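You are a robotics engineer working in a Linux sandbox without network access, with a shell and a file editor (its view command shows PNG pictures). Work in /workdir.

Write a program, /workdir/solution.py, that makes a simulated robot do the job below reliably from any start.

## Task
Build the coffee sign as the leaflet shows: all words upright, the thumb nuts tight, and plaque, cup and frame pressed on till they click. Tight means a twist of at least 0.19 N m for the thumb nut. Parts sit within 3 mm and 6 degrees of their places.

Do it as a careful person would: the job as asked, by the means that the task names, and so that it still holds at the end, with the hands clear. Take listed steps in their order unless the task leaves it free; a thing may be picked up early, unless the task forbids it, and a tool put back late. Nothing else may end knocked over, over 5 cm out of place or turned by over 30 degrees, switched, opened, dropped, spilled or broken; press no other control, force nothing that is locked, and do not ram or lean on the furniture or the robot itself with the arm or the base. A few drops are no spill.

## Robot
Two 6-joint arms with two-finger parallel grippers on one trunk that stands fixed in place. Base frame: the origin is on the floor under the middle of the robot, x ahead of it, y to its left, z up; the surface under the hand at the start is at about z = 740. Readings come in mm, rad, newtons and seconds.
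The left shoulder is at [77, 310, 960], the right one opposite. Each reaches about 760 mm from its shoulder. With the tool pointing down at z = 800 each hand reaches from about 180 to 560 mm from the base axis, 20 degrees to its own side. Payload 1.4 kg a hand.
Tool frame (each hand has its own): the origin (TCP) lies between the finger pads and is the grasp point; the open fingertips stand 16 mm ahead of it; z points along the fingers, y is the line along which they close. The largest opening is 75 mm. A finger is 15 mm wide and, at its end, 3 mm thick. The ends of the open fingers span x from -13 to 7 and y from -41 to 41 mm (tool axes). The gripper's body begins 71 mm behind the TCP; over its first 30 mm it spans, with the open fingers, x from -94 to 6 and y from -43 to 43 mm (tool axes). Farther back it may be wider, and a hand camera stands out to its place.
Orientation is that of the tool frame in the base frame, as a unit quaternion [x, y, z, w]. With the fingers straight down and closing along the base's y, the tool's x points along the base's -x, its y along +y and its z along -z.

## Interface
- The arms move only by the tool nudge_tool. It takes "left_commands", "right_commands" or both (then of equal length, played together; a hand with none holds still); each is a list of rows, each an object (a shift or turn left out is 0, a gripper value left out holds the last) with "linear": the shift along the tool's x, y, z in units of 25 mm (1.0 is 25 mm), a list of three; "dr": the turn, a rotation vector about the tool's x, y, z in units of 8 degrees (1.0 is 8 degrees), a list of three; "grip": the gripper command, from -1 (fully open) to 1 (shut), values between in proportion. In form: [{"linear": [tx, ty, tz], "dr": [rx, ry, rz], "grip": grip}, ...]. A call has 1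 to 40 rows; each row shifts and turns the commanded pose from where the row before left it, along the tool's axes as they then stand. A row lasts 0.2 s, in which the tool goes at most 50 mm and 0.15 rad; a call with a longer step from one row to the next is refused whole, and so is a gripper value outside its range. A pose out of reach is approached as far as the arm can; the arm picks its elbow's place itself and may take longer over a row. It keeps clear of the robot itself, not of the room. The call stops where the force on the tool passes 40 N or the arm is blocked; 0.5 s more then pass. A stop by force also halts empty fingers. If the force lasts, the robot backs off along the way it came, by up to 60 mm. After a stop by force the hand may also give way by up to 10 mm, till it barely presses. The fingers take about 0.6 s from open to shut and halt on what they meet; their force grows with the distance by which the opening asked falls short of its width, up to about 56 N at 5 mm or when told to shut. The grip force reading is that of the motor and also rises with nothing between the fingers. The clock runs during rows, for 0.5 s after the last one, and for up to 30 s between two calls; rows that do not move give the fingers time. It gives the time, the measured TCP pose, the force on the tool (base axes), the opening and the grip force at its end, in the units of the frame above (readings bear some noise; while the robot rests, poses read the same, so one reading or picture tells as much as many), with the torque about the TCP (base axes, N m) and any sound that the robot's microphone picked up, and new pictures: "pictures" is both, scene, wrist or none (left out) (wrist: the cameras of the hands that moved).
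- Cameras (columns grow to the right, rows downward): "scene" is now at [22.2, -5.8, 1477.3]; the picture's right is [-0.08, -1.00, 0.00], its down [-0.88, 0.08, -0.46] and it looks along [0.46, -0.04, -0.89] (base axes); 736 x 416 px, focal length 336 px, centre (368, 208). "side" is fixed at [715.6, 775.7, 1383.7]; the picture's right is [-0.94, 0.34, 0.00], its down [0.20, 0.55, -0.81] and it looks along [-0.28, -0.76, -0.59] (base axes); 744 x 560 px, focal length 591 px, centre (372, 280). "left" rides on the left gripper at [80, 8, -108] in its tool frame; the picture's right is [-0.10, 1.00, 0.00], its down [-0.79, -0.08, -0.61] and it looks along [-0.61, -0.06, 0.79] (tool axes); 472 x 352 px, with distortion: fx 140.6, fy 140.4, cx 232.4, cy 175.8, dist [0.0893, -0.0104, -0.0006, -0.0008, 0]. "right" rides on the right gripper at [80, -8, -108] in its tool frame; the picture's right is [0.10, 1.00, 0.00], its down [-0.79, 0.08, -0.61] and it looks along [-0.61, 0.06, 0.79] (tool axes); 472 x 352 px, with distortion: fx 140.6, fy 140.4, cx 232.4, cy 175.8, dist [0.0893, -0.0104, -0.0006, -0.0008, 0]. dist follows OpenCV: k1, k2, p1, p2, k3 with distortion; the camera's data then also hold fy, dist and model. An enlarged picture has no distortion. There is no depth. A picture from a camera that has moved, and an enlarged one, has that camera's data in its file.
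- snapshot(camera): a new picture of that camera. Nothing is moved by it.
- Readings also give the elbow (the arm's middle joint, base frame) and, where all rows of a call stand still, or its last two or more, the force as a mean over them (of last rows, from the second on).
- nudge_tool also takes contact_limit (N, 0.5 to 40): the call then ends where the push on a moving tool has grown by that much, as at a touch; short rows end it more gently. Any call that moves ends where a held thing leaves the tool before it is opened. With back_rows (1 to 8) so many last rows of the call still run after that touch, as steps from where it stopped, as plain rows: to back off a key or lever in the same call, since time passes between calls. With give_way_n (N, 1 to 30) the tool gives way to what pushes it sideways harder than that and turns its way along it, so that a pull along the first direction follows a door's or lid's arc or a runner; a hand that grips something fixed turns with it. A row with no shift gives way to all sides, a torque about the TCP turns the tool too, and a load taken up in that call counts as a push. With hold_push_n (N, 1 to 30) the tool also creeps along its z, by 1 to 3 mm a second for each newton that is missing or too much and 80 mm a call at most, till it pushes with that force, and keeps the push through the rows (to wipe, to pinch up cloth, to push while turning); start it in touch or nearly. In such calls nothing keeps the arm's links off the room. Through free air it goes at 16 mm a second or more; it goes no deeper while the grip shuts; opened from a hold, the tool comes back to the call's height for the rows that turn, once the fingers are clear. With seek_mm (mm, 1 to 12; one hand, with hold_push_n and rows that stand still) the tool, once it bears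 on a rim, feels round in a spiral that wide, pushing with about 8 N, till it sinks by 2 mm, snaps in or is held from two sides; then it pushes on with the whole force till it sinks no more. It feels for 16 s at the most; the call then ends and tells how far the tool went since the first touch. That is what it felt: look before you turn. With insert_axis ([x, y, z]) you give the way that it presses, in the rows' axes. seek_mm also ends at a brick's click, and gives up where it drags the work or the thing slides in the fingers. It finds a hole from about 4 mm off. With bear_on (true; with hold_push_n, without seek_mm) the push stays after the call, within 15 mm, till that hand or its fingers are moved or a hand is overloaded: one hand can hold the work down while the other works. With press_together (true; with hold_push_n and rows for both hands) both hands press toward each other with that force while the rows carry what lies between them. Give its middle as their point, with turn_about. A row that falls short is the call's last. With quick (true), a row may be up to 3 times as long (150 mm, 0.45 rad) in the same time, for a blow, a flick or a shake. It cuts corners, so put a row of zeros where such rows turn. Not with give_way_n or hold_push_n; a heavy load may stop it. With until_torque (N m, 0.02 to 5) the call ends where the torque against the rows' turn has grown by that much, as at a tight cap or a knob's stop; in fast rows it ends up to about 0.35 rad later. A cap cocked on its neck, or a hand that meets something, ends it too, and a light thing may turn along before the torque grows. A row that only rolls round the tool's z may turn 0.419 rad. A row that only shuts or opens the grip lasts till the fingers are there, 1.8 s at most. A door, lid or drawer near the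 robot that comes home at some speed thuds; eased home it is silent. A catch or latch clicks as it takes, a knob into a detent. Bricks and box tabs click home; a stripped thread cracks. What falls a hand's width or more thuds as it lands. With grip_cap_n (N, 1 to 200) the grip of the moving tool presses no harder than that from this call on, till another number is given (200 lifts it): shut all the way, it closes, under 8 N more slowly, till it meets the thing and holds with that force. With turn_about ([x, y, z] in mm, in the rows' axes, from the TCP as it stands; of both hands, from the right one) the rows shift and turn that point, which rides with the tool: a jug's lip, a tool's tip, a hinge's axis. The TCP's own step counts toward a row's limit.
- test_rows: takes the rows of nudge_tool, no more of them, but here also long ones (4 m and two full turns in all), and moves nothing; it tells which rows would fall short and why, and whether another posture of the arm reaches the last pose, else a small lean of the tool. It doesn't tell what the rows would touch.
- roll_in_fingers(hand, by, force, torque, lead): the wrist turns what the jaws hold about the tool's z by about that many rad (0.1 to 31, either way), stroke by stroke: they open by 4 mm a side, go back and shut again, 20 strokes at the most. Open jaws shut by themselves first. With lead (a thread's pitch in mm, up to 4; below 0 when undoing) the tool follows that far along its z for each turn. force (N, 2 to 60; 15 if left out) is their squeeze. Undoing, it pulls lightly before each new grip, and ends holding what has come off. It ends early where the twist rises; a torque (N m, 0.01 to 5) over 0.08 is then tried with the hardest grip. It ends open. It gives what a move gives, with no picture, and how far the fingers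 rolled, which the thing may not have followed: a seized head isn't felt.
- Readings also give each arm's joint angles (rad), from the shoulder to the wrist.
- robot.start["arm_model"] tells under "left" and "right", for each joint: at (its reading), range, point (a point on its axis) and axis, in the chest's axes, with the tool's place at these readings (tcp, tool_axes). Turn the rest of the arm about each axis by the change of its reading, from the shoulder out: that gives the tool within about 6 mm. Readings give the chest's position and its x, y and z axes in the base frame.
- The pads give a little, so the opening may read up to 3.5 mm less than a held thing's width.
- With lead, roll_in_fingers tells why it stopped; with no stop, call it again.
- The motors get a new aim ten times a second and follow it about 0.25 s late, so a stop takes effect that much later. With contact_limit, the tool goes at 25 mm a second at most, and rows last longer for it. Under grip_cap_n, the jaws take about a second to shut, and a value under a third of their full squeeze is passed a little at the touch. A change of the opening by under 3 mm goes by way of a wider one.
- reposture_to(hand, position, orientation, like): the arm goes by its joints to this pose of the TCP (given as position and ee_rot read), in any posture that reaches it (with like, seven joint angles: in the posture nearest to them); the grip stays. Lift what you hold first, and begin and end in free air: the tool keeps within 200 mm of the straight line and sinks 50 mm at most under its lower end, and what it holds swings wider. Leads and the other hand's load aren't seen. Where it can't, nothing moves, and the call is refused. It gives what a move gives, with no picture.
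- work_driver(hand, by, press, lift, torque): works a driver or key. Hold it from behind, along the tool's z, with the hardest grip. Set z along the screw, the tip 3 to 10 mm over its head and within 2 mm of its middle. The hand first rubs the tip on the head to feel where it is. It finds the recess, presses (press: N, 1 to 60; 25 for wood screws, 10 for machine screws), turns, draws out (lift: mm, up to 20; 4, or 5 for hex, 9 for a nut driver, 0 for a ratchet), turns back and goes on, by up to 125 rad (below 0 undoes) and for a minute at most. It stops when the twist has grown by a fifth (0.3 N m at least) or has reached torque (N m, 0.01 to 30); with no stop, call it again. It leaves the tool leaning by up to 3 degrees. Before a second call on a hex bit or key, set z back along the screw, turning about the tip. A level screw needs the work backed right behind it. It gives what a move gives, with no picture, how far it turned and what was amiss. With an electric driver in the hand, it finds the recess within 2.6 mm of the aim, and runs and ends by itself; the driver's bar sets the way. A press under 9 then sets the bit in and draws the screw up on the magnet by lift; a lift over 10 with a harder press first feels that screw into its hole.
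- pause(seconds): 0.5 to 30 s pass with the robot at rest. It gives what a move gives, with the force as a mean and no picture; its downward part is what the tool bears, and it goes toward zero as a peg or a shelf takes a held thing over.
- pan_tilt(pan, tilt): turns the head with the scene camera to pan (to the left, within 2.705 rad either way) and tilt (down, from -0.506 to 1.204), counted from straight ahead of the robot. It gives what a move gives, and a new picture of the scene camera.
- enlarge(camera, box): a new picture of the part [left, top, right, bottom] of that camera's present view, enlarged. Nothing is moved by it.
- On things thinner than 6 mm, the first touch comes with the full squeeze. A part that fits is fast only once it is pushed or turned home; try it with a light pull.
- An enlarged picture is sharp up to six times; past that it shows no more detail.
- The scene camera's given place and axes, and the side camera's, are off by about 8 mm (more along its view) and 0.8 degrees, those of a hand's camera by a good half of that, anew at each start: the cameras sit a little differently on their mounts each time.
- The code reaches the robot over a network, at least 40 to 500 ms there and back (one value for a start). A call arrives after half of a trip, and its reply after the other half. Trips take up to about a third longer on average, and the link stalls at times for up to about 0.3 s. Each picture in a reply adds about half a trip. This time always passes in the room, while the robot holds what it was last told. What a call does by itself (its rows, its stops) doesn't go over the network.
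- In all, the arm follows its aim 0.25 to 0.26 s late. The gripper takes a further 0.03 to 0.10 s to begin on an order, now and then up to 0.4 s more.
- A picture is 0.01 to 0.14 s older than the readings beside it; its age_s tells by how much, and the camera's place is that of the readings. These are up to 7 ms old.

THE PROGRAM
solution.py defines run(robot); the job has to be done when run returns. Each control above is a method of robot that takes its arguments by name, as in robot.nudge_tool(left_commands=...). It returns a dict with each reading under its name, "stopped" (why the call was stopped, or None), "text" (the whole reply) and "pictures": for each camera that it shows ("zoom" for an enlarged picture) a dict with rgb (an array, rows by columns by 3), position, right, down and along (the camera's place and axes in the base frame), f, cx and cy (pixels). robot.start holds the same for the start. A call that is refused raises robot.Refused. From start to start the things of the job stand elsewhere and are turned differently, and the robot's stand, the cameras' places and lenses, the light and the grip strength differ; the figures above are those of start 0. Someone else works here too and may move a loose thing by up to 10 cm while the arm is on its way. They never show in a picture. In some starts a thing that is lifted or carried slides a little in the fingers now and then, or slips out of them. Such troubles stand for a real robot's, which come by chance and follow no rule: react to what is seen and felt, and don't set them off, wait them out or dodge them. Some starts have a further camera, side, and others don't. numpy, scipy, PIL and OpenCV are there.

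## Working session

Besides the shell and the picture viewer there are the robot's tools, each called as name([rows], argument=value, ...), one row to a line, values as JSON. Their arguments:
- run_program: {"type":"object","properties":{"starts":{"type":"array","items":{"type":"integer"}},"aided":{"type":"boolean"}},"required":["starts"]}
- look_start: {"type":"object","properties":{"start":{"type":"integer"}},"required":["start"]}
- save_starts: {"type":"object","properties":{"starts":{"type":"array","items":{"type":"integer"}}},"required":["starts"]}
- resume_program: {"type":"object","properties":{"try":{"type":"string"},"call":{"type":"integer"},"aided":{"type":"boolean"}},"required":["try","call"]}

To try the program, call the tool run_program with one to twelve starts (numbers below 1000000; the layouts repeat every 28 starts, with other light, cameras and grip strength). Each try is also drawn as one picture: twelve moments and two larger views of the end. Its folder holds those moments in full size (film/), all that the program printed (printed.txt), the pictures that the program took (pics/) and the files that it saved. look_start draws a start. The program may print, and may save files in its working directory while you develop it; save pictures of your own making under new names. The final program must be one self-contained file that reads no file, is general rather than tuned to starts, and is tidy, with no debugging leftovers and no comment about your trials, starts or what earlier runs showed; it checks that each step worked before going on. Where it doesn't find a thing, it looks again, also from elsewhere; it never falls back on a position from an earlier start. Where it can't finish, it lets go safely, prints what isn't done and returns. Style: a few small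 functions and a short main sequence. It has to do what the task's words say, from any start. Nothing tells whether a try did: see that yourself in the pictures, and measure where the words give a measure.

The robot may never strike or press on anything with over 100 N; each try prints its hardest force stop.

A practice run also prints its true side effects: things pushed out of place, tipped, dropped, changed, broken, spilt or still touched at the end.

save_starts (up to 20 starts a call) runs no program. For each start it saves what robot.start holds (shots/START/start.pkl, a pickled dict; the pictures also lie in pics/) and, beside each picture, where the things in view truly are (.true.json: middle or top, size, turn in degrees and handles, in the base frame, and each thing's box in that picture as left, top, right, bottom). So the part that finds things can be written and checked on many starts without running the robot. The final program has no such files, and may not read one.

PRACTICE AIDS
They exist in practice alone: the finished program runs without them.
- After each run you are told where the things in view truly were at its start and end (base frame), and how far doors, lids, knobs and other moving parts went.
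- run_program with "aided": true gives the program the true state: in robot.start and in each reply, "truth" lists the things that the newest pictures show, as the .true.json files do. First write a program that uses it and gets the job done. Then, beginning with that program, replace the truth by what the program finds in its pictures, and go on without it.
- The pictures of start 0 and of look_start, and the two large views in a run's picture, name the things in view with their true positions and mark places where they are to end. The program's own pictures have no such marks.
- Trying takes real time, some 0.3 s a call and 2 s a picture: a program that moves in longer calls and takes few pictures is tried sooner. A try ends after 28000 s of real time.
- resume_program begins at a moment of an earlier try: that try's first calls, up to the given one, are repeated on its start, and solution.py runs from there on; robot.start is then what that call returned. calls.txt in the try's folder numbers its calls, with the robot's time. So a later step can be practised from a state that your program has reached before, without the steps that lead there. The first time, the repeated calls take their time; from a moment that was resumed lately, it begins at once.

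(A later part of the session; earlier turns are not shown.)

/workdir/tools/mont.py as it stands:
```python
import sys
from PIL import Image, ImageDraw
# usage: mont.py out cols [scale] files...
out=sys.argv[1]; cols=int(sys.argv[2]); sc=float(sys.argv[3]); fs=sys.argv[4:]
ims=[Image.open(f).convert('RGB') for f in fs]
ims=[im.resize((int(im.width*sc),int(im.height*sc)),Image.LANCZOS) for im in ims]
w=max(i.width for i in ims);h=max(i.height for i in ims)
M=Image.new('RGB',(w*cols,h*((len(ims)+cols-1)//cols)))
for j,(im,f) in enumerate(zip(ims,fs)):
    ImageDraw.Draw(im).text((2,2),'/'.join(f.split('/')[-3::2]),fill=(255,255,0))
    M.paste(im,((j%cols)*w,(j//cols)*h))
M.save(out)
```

```bash
cd /workdir; tail -n +17 runs/012_start28/log.txt | cut -c1-200; tail -n +17 runs/012_start8/log.txt | grep -v -e '^ look' -e '^ miss' -e checkpoint| cut -c1-900
```

```text
 look left #14 [ 2.28  0.15  2.06 -0.07  0.35 -0.32] 
tag1 [ 476.61  365.01  740.      0.      0.   -151.  ]
  pressed 38 [472.88 364.99 765.17] F [-8.3 -1.3 15.9] [0.01 0.13 0.03] 0.0 
  drag 39 [471.47 366.55 766.39] F [ 2.7 -0.5  3.7] [0.05 0.06 0.04] 0.0 
  drag 40 [459.46 367.24 766.59] F [ 3.3 -0.4  2.4] [ 0.   -0.01  0.04] 0.0 
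  up 41 [443.67 364.96 805.9 ] F [ 0.2 -0.8 -1.7] [ 0.01 -0.06  0.01] 0.0 
 look left #15 [-0.17 -0.53  0.29  0.15 -0.03  0.13] tag1:0.73
tag1 [ 467.02  365.18  740.      0.      0.   -150.76]
 look right #16 [ 1.81  0.48  0.7   0.16  0.22 -0.22] 
board0 [503.79 -40.67 740.    -0.     0.   -84.06]
  pressed 51 [499.49 -43.1  769.11] F [-7.  -4.1 17.9] [-0.13  0.07 -0.02] 0.3 
  drag 52 [497.25 -40.92 769.74] F [-0.7 -2.2 14. ] [-0.1   0.14  0.01] 0.3 
  drag 53 [495.63 -40.08 770.29] F [ 2.5 -1.1  8.7] [-0.06  0.07  0.05] 0.3 
  up 54 [481.59 -43.97 806.87] F [ 1.1  0.8 -1.5] [-0.03 -0.04 -0.01] 0.3 
 look right #17 [-0.52 -0.38  1.23  0.15  0.09  0.02] board0:0.87
board0 [504.1  -39.77 740.     0.     0.   -84.11]
 look right #18 [ 0.04  1.49 -0.23 -0.    0.17 -0.22] 
board0 [504.18 -40.01 740.     0.     0.   -84.08]
  pressed 62 [500.97 -39.78 767.4 ] F [-9.9 -6.3 28.2] [-0.24  0.18  0.  ] 0.3 
  drag 63 [499.63 -39.25 767.88] F [-5.4 -5.7 23.9] [-0.16  0.19  0.01] 0.3 
  drag 64 [498.21 -38.55 768.33] F [-2.8 -4.7 20.4] [-0.18  0.11  0.07] 0.3 
  up 65 [482.43 -40.3  807.18] F [-0.2  0.2 -1.5] [ 0.03 -0.06 -0.04] 0.3 
 look right #19 [-0.14 -1.    1.24  0.18  0.06  0.17] board0:0.87
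board0 [504.1  -39.25 740.    -0.     0.   -84.06]
  stud 72 [557.26 -35.59 772.36] F [-3.9 -1.  -0.6] [-0.07 -0.16  0.01] 4.9 
  drag 73 [553.13 -33.39 773.16] F [7.1 2.8 0. ] [-0.09  0.06  0.  ] 4.9 
  drag 74 [542.94 -33.75 772.9 ] F [ 7.6  2.1 -0.6] [-0.07  0.1  -0.01] 4.8 
  drag 75 [531.35 -34.33 772.94] F [6.6 1.7 0.7] [0.18 0.21 0.03] 4.8 
 look right #20 [ 0.19 -1.03  0.21  0.11  0.06  0.02] board0:0.90
board0 [479.58 -41.67 740.    -0.    -0.   -82.63]
pick tag0 left [320.02 467.38 -94.59] [0. 0.] 0.0
 gripped 54.7 51.7 [ 0.  -0.8  3.1] [ 0.22 -0.1  -0.7   0.23  0.26  0.16]
  down 80 [ 0.19 -2.15 -0.25 -0.22 -0.12  0.09] F [ 2.3 -1.   8.8] [-0.24 -0.29  0.  ] 54.7 
[-0.31 -0.18  0.49  0.13 -0.15 -0.31]
pick nut0 left [296.16 277.82  25.99] [0. 0.] 0.0
 gripped 24.7 51.9 [ 0.  -0.6  5.1] [-0.01 -0.47 -0.45  0.04  0.2  -0.22]
  -9 104 [-0.18  0.11 -6.72 -0.04  0.13  0.3 ] F [-2.8  1.1  2.1] [-0.13 -0.03 -0.05] 24.7 
30 0
  turn 105 [-0.37  0.29 -5.86  0.25  0.23  0.18] F [ 4.4 -3.6  4.3] [-0.01  0.27 -0.03] 24.7 
total 0 nut [-0.06 -0.01 -6.36  0.01 -0.2   1.91] board [444.79  61.61 -96.14]
  turn 113 [-0.19 -0.38 -7.37 -0.07 -0.02  0.59] F [ 3.9 -2.   1.7] [-0.02 -0.33  0.07] 24.8 
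total 30 nut [-0.06  0.04 -6.29 -0.05 -0.23  1.19] board [444.66  61.64 -96.  ]
  turn 120 [ 0.27  0.01 -3.74  0.   -0.35  0.18] F [ 5.1 -3.9  2. ] [0.08 0.14 0.06] 24.5 
total 60 nut [-0.05  0.05 -6.09 -0.07 -0.22  1.77] board [444.75  61.61 -95.98]
  turn 130 [ 1.5  -0.21 -5.31  0.15 -0.16  0.66] F [ 4.3 -3.2  3.5] [-0.11  0.15  0.05] 23.9 
total 90 nut [-0.06  0.04 -6.41 -0.08 -0.21  1.62] board [444.96  61.97 -96.01]
  turn 139 [ 0.78 -0.45 -5.91  0.2  -0.25  0.75] F [ 6.9 -3.3  0.4] [0.21 0.37 0.08] 24.1 
total 120 nut [-0.05  0.01 -6.69 -0.06 -0.21  1.46] board [444.96  62.05 -96.06]
  turn 150 [ 0.57  0.77 -4.72 -0.06 -0.15  0.74] F [ 4.9 -2.7  1.9] [0.09 0.02 0.06] 24.8 
total 150 nut [-0.04  0.07 -6.51 -0.12 -0.2   2.58] board [445.34  61.76 -96.12]
  turn 158 [ 0.44 -0.01 -5.73  0.23 -0.18  0.38] F [ 5.  -2.5  2.9] [0.06 0.23 0.07] 24.9 
total 180 nut [-0.05  0.11 -6.56 -0.15 -0.2   2.84] board [445.46  61.81 -96.15]
  turn 164 [-0.08 -0.07 -5.92 -0.02  0.08  0.16] F [-4.1  1.8  1. ] [-0.01 -0.02  0.08] 24.4 
total 210 nut [-0.07  0.07 -6.85 -0.12 -0.22  2.43] board [445.55  62.11 -96.23]
  turn 176 [ 1.08  0.3  -5.72  0.03 -0.17  0.81] F [ 5.2 -2.7  2. ] [0.02 0.06 0.05] 24.4 
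total 240 nut [-0.04  0.1  -6.93 -0.16 -0.2   3.84] board [445.73  62.01 -96.21]
  turn 183 [-0.38 -0.08 -5.92  0.03  0.15  0.12] F [-4.2  2.3  1.1] [ 0.   -0.02  0.06] 24.0 
total 270 nut [-0.05  0.09 -7.05 -0.15 -0.21  3.  ] board [445.81  62.17 -96.31]
  turn 195 [ 0.64  0.17 -4.95 -0.16 -0.17  0.89] F [-2.5 -0.9  4.1] [-0.11 -0.33  0.03] 24.4 
total 300 nut [-0.06  0.17 -7.15 -0.25 -0.25  4.07] board [445.98  61.97 -96.3 ]
  turn 204 [ 1.09  0.5  -5.77 -0.03 -0.35  0.62] F [ 1.2 -1.1  3.4] [0.03 0.04 0.05] 25.2 
total 330 nut [-0.05  0.17 -7.44 -0.23 -0.2   2.94] board [446.21  62.3  -96.44]
  turn 214 [ 1.07 -0.05 -7.38  0.28 -0.22  0.09] F [ 7.7 -3.   2.7] [0.16 0.53 0.04] 24.8 
total 360 nut [-0.05  0.16 -7.71 -0.25 -0.23  3.59] board [446.    62.4  -96.49]
  turn 222 [ 0.61  0.1  -8.49  0.04  0.03  0.23] F [ 5.1 -3.1  2.6] [0.01 0.03 0.07] 24.5 
total 390 nut [-0.04  0.15 -7.39 -0.23 -0.22  3.46] board [446.09  62.1  -96.38]
  turn 231 [ 0.98  0.24 -6.35 -0.07 -0.2   0.64] F [ 4.7 -4.   1.3] [ 0.09 -0.02  0.06] 23.8 
total 420 nut [-0.05  0.21 -7.76 -0.32 -0.22  3.98] board [445.72  62.22 -96.44]
  turn 238 [ 0.09  0.55 -6.16  0.41 -0.08  0.28] F [ 4.3 -2.7  5.3] [0.1  0.46 0.04] 24.0 
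total 450 nut [-0.06  0.21 -7.83 -0.29 -0.24  3.34] board [445.71  62.37 -96.48]
  turn 246 [ 0.59  0.09 -7.27  0.07 -0.23  0.23] F [ 4.6 -2.3  3.1] [0.02 0.14 0.06] 24.7 
total 480 nut [-0.06  0.17 -7.77 -0.25 -0.22  2.71] board [445.46  61.85 -96.29]
  turn 255 [ 0.57  0.34 -6.67  0.22 -0.24  0.28] F [ 6.3 -4.8  3. ] [0.17 0.47 0.06] 24.7 
total 510 nut [-0.06  0.17 -7.81 -0.22 -0.22  3.92] board [445.28  61.94 -96.33]
  turn 262 [ 0.09  0.39 -6.8   0.15  0.    0.33] F [ 4.7 -4.7  3.8] [0.14 0.45 0.05] 25.0 
total 540 nut [-0.06  0.2  -7.78 -0.29 -0.2   3.22] board [444.94  61.76 -96.21]
  turn 270 [ 1.95  0.77 -5.92  0.2  -0.4   0.53] F [ 3.8 -2.   4.1] [-0.15  0.11  0.05] 24.2 
total 570 nut [-0.05  0.19 -7.84 -0.29 -0.21  4.4 ] board [445.28  61.64 -96.41]
  turn 279 [ 1.03  1.1  -8.45  0.27 -0.33  0.41] F [ 6.9 -3.7  1.1] [0.07 0.28 0.07] 23.9 
total 600 nut [-0.04  0.14 -7.87 -0.2  -0.19  3.61] board [445.73  61.23 -96.51]
  turn 286 [ 0.57  0.37 -5.86  0.12  0.01  0.25] F [ 3.  -3.   2.3] [ 0.01 -0.16  0.06] 24.3 
total 630 nut [-0.06  0.17 -8.1  -0.27 -0.21  3.76] board [445.71  61.45 -96.62]
  turn 297 [ 1.83  0.34 -7.07  0.27 -0.17  0.52] F [ 5.7 -2.3  2.6] [-0.06  0.29  0.07] 24.8 
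total 660 nut [-0.05  0.2  -7.94 -0.27 -0.17  3.11] board [445.69  60.99 -96.38]
  turn 304 [-0.2   0.93 -7.64  0.05  0.1   0.69] F [ 4.1 -3.   4.3] [-0.02  0.02  0.07] 24.6 
total 690 nut [-0.06  0.2  -8.   -0.29 -0.21  3.08] board [445.77  61.1  -96.41]
30:29.9/-0.03 28:28.6/0.01 26:27.0/-0.01 24:25.0/0.04 22:22.7/-0.03 20:21.0/0.05 18:18.4/0.05 16:16.5/0.00 14:14.5/0.11 12:12.4/0.06 10:11.1/0.01 8:8.7/0.00 6:6.6/0.04 4:4.5/0.00 2:2.2/0.04 0:0.3/0.05 -2:-1.8/0.02 -4:-3.7/0.05 -6:-5.6/0.01 -8:-7.4/0.06 -10:-9.8/0.06 -12:-11.3/0.07 -14:-13.2/0.03 -16:-15.4/0.08 -18:-17.1/0.02 -20:-19.3/0.03 -22:-21.6/0.03 -24:-23.6/0.03 -26:-25.7/0.03 -28:-28.0/0.02 -30:-29.7/0.04 -32:-31.5/0.05 -34:-32.0/0.00 -36:-32.1/-0.01 -38:-32.3/-0.03
total 690 nut [ -0.06   0.17  -8.4   -0.2   -0.26 -32.72] board [446.05  61.9  -96.68]
  bear 359 [358.61 -32.16 768.77] F [-3.2 -3.5 20.9] [-0.1  -0.02  0.01] 0.0 
30:30.2/0.05 28:28.8/0.02 26:26.0/0.05 24:24.5/0.03 22:22.7/0.06 20:20.9/0.11 18:18.3/0.07 16:16.6/0.04 14:14.7/-0.01 12:12.4/0.06 10:10.3/0.07 8:8.4/0.07 6:7.1/0.04 4:4.8/0.09 2:2.3/0.06 0:0.5/0.07 -2:-1.7/0.03 -4:-3.1/0.06 -6:-5.8/0.05 -8:-7.6/0.05 -10:-9.7/0.01 -12:-11.3/0.02 -14:-13.4/0.06 -16:-15.6/0.02 -18:-17.1/0.06 -20:-19.1/0.05 -22:-21.6/0.07 -24:-23.5/0.05 -26:-25.4/0.08 -28:-27.5/0.04 -30:-29.8/0.06 -32:-30.9/0.05 -34:-30.9/0.06 -36:-31.0/0.07 -38:-31.4/0.03
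total 690 nut [ -0.07   0.16  -8.68  -0.15  -0.29 -27.96] board [446.47  62.25 -96.67]
  bear 401 [358.61 -32.16 768.77] F [-3.2 -3.5 20.9] [-0.1  -0.02  0.01] 0.0 
```

```bash
cd /workdir && tail -n +17 runs/012_start26/log.txt | grep -v -e checkpoint -e '^ look' -e gripped | sed -e 's/ in hand.*//' -e 's/  */ /g' | cut -c1-150
```

```text
pick plaque0 left [ 267.83 71.56 -107. ] [0. 0.] 0.0
 miss [ 3.64 -4.86 26.39 -0.93 -0.73 -0.39]
 miss [ 0.46 0.43 0.87 0.03 -0.23 -0.12]
 miss [-0.86 -0.04 -1.15 -0.22 0.04 -0.12]
 miss [ 0.15 0.64 -0.08 -0.18 0. 0.22]
 miss [-0.31 0.45 0.37 -0.04 -0.17 -0.05]
 6 71 [ 0.12 0.09 7.68 0.2 0.07 -0.21] F [-3. 2.9 0.9] [0. 0.03 0. ] 23.2 
 3 72 [-0.43 -0.59 4.58 0.12 0.15 -0.21] F [-0.7 0.4 1.3] [0.01 0.03 0.03] 23.2 
 0 73 [-1. -0.35 3.08 0.12 0.31 -0.04] F [-1.7 2.1 1.4] [0.03 0.04 0.01] 23.2 
 -3 74 [-1.3 -0.02 -0.2 0.12 0.15 -0.05] F [-3.6 3.1 3.2] [-0.17 0. 0.02] 23.2 
 -6 75 [-1.29 -0.13 -1.41 0.12 0.31 0.12] F [-0.9 0.3 5.4] [-0.06 0.44 0.12] 23.2 heard: snap
 -9 76 [-1.2 -0.35 -2.61 0.04 0.23 0.12] F [-0.3 1.3 10. ] [-0.1 0.49 0.09] 23.2 
 -12 77 [-1.32 -0.44 -3.21 0.04 0.23 0.12] F [ 1.3 -2. 15.2] [-0.1 0.47 0.1 ] 23.2 
 -15 78 [-1.77 -0.21 -3.71 0.04 0.39 0.12] F [ 1.6 -2.7 19.4] [-0.14 0.47 0.13] 23.2 
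 -18 79 [-2.21 -0.06 -4.4 0.13 0.47 0.21] F [-2.2 1.5 22.4] [-0.37 0.31 0.09] 23.2 
 -22 80 [-2.73 0.3 -4.9 0.21 0.87 0.38] F [-2.8 -0.4 25. ] [-0.41 0.25 0.1 ] 23.2 
 -26 81 [-4.53 -1.3 -7.1 0.13 1.28 0.31] F [ 0.8 -3.7 29. ] [-0.23 0.5 0.15] 23.3 
 -30 82 [ -6.16 -2.26 -10.7 -0.12 1.52 0.31] F [ 0.4 -3. 29.9] [-0.1 0.48 0.14] 23.3 
 seen 83 [-5.28 -3.61 -9.66 -0.34 0.94 -0.44] F [ 0.4 -3. 29.9] [-0.1 0.48 0.14] 23.3 
 0 84 [-1.24 -0.24 -0.72 0.23 0.05 -0.38] F [-0.8 0.1 4.1] [-0.05 0.05 0. ] 23.3 
rest [-0.24 -0.18 1.25 -0.19 0.27 -0.22]
pick cup0 right [ 302.4 -115.46 -125.91] [ 0. -2.] 0.0
 miss [ 2.32 0.17 27.98 -0.43 -0.26 -1.21]
 miss [ 0.67 1.57 0.16 -0.02 0.22 0.37]
 miss [ 0.15 -0.16 0.73 0.02 0.09 0.24]
 6 116 [0.28 0.21 7.46 0.02 0.1 0.16] F [ 0.1 -0.5 1.4] [0.03 0. 0.03] 25.8 
 3 117 [ 0.43 -0.18 5.23 0.02 -0.07 0.17] F [-0.5 -1.6 0.2] [0.04 0.02 0.05] 25.8 
 0 118 [ 0.58 -0.67 1.12 0.02 -0.24 0.09] F [-2.2 -3.3 2.3] [0.14 0.14 0.14] 25.8 heard: snap
 -3 119 [ 0.5 -0.46 0.23 0.02 -0.24 0.17] F [-2.2 -2.7 8.6] [0.16 0.2 0.05] 25.8 
 -6 120 [ 1.31 -0.52 -0.35 0.1 -0.33 -0.07] F [ 1.6 2.2 14.5] [0.15 0.42 0. ] 25.6 
 -9 121 [ 1.32 -0.96 -0.95 0.1 -0.67 -0.22] F [ 0.5 0.4 18.5] [ 0.15 0.54 -0.05] 25.6 
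 -12 122 [ 2.38 -0.92 -2.09 0.17 -0.91 -0.3 ] F [-1. 0.7 24.3] [ 0.07 0.64 -0.04] 25.7 
 -15 123 [ 3.44 -2.01 -2.9 0.17 -1.58 -0.36] F [-1. 1.6 27.6] [ 0.08 0.68 -0.08] 25.7 
 -18 124 [ 4.51 -3.37 -4.86 -0.09 -1.81 -0.44] F [-1.3 1.8 29. ] [ 0.1 0.53 -0.08] 25.7 
 -22 125 [ 5.49 -4.3 -8.02 -0.42 -2.29 -0.43] F [-3. 2.7 32.4] [ 0.02 0.6 -0.1 ] 25.7 
 seen 126 [ 4.63 -2.9 -6.92 -0.59 -1.56 0.13] F [-3. 2.7 32.4] [ 0.02 0.6 -0.1 ] 25.7 
 0 127 [ 1.44 1.07 0.94 0.74 -0.8 0.14] F [2.8 3.9 8.4] [-0.33 0.61 0.01] 25.7 
rest [-0.01 -0.31 0.97 -0.08 0.31 0.5 ]
pick long0 right [ 374.72 -271.33 -2.81] [0. 0.] 0.0
 miss [-1.13 2.03 28.73 1.28 0.13 0.08]
 miss [ 0.07 0.13 0.98 0.36 0.61 -0.05]
 miss [ 0.46 0.82 -1.41 0.39 0.32 0.2 ]
 miss [ 0.25 0.4 0.24 0.22 0.21 -0.03]
 6 165 [-0.31 -0.1 7.06 0.39 0.35 -0.11] F [-1.4 -0.4 0.4] [ 0.02 0.1 -0.04] 14.2 
 3 166 [-0.7 0.13 5.07 0.39 0.35 -0.11] F [ 0.1 -1.1 2.2] [-0.03 0.09 -0.01] 14.2 
 0 167 [-0.21 0.26 2.39 0.38 0.36 -0.11] F [ 0.8 -0.8 3.1] [-0.11 0.38 -0.04] 14.2 heard: snap
 -3 168 [-0.3 0.56 1.6 0.38 0.36 -0.11] F [ 1.9 3.7 12.2] [-0.11 0.48 -0.08] 14.4 
 -6 169 [-0.91 0.45 0.65 0.47 0.43 -0.11] F [-0.9 0.5 17.4] [-0.02 0.49 -0.04] 14.4 
 -9 170 [-1.31 0.7 0.09 0.55 0.51 -0.11] F [-1.3 0.2 22.9] [-0.01 0.49 -0.08] 14.4 
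 -12 171 [-1.38 1.02 -0.54 0.47 0.76 -0.19] F [-2.1 0.6 28. ] [ 0.12 0.49 -0.07] 14.4 
 -15 172 [-2.9 2.28 -2.16 0.73 1.16 -0.19] F [-1.1 2.7 29.3] [-0.07 0.52 -0.08] 14.4 
 -18 173 [-4.38 3.68 -5.46 1.07 1.48 -0.28] F [-2.6 1.2 30.4] [ 0.09 0.47 -0.05] 14.4 
 -22 174 [-4.72 4.18 -6.76 1.15 1.72 -0.28] F [-2.5 2.6 36.1] [ 0.04 0.49 -0.09] 14.4 
 seen 175 [-1.56 3.58 -6.29 1.2 1.38 -0.27] F [-2.5 2.6 36.1] [ 0.04 0.49 -0.09] 14.4 
 0 176 [ 1.68 -0.5 1.63 -0.06 -0.29 -0.1 ] F [ 0.5 6.2 13.8] [-0.37 0.46 -0.07] 14.4 
rest [-0.02 -0.09 2.18 -0.06 0.58 -0.12]
pick long1 right [ 420.18 -218.01 -1.7 ] [2.29 0. ] 12.0
 miss [ 3.86 1.18 29.32 0.2 1.73 0.03]
 miss [ 0.57 -0.84 -2.2 0.01 -1.33 -0.03]
 miss [-1.11 -0.65 0.21 -0.35 -0.31 0.27]
 miss [-0.49 1.63 1.18 0.03 -0.38 0.18]
 miss [-0.9 1.26 1.61 0.11 0.12 0.05]
 6 232 [ 0.88 -0.89 6.85 -0.26 -0.05 -0.32] F [-5.4 -1.3 0.1] [0.01 0.03 0.01] 14.4 
 3 233 [ 0.49 -0.93 3.76 -0.23 -0.03 -0.08] F [0.7 1.1 0.5] [0.01 0.02 0.02] 14.4 
 0 234 [ 0.52 -1.1 0.35 -0.23 0.13 -0.09] F [-7.6 -2.7 1.3] [ 0.07 -0.28 -0.13] 14.4 heard: snap
 -3 235 [ 0.29 -1.21 -0.13 -0.31 0.22 -0.08] F [-6.1 -3.5 4.2] [-0.07 -0.26 -0.12] 14.4 
 -6 236 [-0.95 -2.05 -0.89 -0.45 0.55 -0. ] F [-7.9 -3.2 7.5] [-0.15 -0.2 -0.14] 14.4 
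 -9 237 [-2.06 -2.44 -1.42 -0.44 0.87 -0.02] F [ 3.3 -1.1 11.4] [-0.47 0.03 0.05] 14.4 
 -12 238 [-1.8 -2.81 -2.26 -0.59 1.39 0.05] F [-7. -5.1 11.8] [-0.19 -0.15 -0.07] 14.4 
 -15 239 [-2.27 -3.2 -2.74 -0.67 1.31 0.06] F [-3. -3.6 15. ] [-0.32 -0.04 -0.04] 14.4 
 -18 240 [-1.79 -3.22 -3.37 -0.83 1.31 0.15] F [-6.3 -6.3 17.9] [-0.43 -0.11 -0.08] 14.4 
 -22 241 [-2.54 -3.37 -4.18 -0.91 1.73 0.06] F [ 0.7 -5.3 20.7] [-0.54 0.08 -0.01] 14.4 
 -26 242 [-2.85 -3.98 -5.43 -1.05 2.41 0.12] F [-0.1 -7.4 25.1] [-0.53 0.13 0.05] 14.4 
 -30 243 [-3.18 -4.09 -6.41 -1.45 2.51 0.15] F [-3.1 -8.8 27.7] [-0.44 0.01 -0.05] 14.4 
 seen 244 [-1.13 -1.4 -2.38 -1.83 0.25 0.27] F [-3.1 -8.8 27.7] [-0.44 0.01 -0.05] 14.4 
 0 245 [-1.33 -0.87 3.34 -0.26 0.95 0.22] F [ 6.1 -2.7 7.5] [-0.1 0.29 0.09] 14.4 
rest [-0.01 -0.19 2.34 1.29 0.67 -0.18]
pick short0 right [ 436.78 -318.35 2.16] [0. 0.] 0.0
 miss [ 0.33 -1.15 24.36 0.97 -0.54 0.3 ]
 miss [ 0.77 -0.97 -0.4 0.38 -0.12 -0.25]
 miss [-0.06 -0.43 0.95 -0.07 -0.39 -0.05]
 6 274 [-0.81 0.13 8.35 -0.19 -0.16 0.07] F [-2.3 -0.4 3.9] [0.02 0.16 0.02] 14.2 
 3 275 [-0.81 -0.35 4.48 -0.42 -0.16 0.08] F [ 0. -0.6 0. ] [0.01 0.06 0.01] 14.2 
 0 276 [-0.54 -0.23 2.46 -0.3 -0.16 0.07] F [-3.8 -1.2 4.9] [ 0.31 -0.1 0.02] 14.2 heard: snap
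 -3 277 [-0.45 -0.23 1.96 -0.3 -0.16 0.07] F [-3.7 -3. 6.4] [ 0.34 -0.11 0.01] 14.4 
 -6 278 [-0.48 -0.13 1.09 -0.29 -0.04 0.07] F [-1.6 -2.7 11.2] [ 0.36 -0.05 0.01] 14.4 
 -9 279 [-0.66 -0.45 0.31 -0.17 0.07 0.06] F [-2.6 -0.7 14.9] [ 0.26 -0.15 0. ] 14.4 
 -12 280 [-0.8 -0.53 0.04 -0.16 0.19 0.06] F [ 2.1 0.3 17.9] [ 0.14 -0.05 0. ] 14.4 
 -15 281 [-1.01 -0.61 -0.55 -0.16 0.19 0.06] F [ 2.2 -0.1 21.3] [0.07 0.1 0.01] 14.4 
 -18 282 [-1.23 -0.35 -1.07 -0.27 0.42 0.17] F [-0.1 -2.6 23.5] [ 0.18 -0.07 0. ] 14.4 
 -22 283 [-3.32 -1.3 -2.82 -0.37 0.77 0.05] F [-0.7 -0.4 28.4] [ 0.16 -0.07 -0.01] 14.4 
 -26 284 [-4.2 -1.84 -5.26 -0.47 1.23 0.05] F [ 0.3 -0.9 30.3] [ 0.17 -0.08 -0.03] 14.4 
 -30 285 [-5.51 -1.75 -7.94 -0.46 1.57 0.04] F [ 1.6 -0.9 32.9] [ 0.16 -0.02 0.01] 14.4 
 seen 286 [-5.25 -1.49 -6.61 -0.39 0.92 -0.86] F [ 1.6 -0.9 32.9] [ 0.16 -0.02 0.01] 14.4 
 0 287 [-0.34 -0.34 3.06 -0.19 0.12 -0.74] F [-0.1 -0.8 7.7] [ 0.23 -0.11 -0.06] 14.4 
rest [ 0.64 0.02 1.71 0.09 -0.21 0.09]
 scene #49
```

```bash
cd /workdir && grep -B1 '^rest' runs/012_start26/log.txt | grep look; ls runs/012_start26/dbg | tail -3; n=$(grep -B1 '^rest' runs/012_start26/log.txt | grep -o '#[0-9]*' | tr -d '#' | xargs printf 'runs/012_start26/dbg/%03da.jpg '); python3 tools/mont.py pics/a.png 2 0.75 $(echo $n | cut -d' ' -f1,3,4,5)
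```

```text
 look left #21 [-0.19  0.02  0.2   0.01  0.01  0.  ] board0:0.76 plaque0:0.97
 look right #27 [ 1.86 -0.2   0.48  0.31 -0.31 -0.07] cup0:0.91 board0:0.77
 look right #34 [ 0.61  0.28  0.69  0.2  -0.02  0.04] long0:0.97 board0:0.84
 look right #42 [-1.2  -0.2   5.23 -0.22 -0.24 -0.04] long1:0.97 board0:0.73
 look right #48 [ 0.91 -0.25  2.83 -0.13  0.12  0.05] short0:0.94 board0:0.70
047a.jpg
048a.jpg
049a.jpg
```

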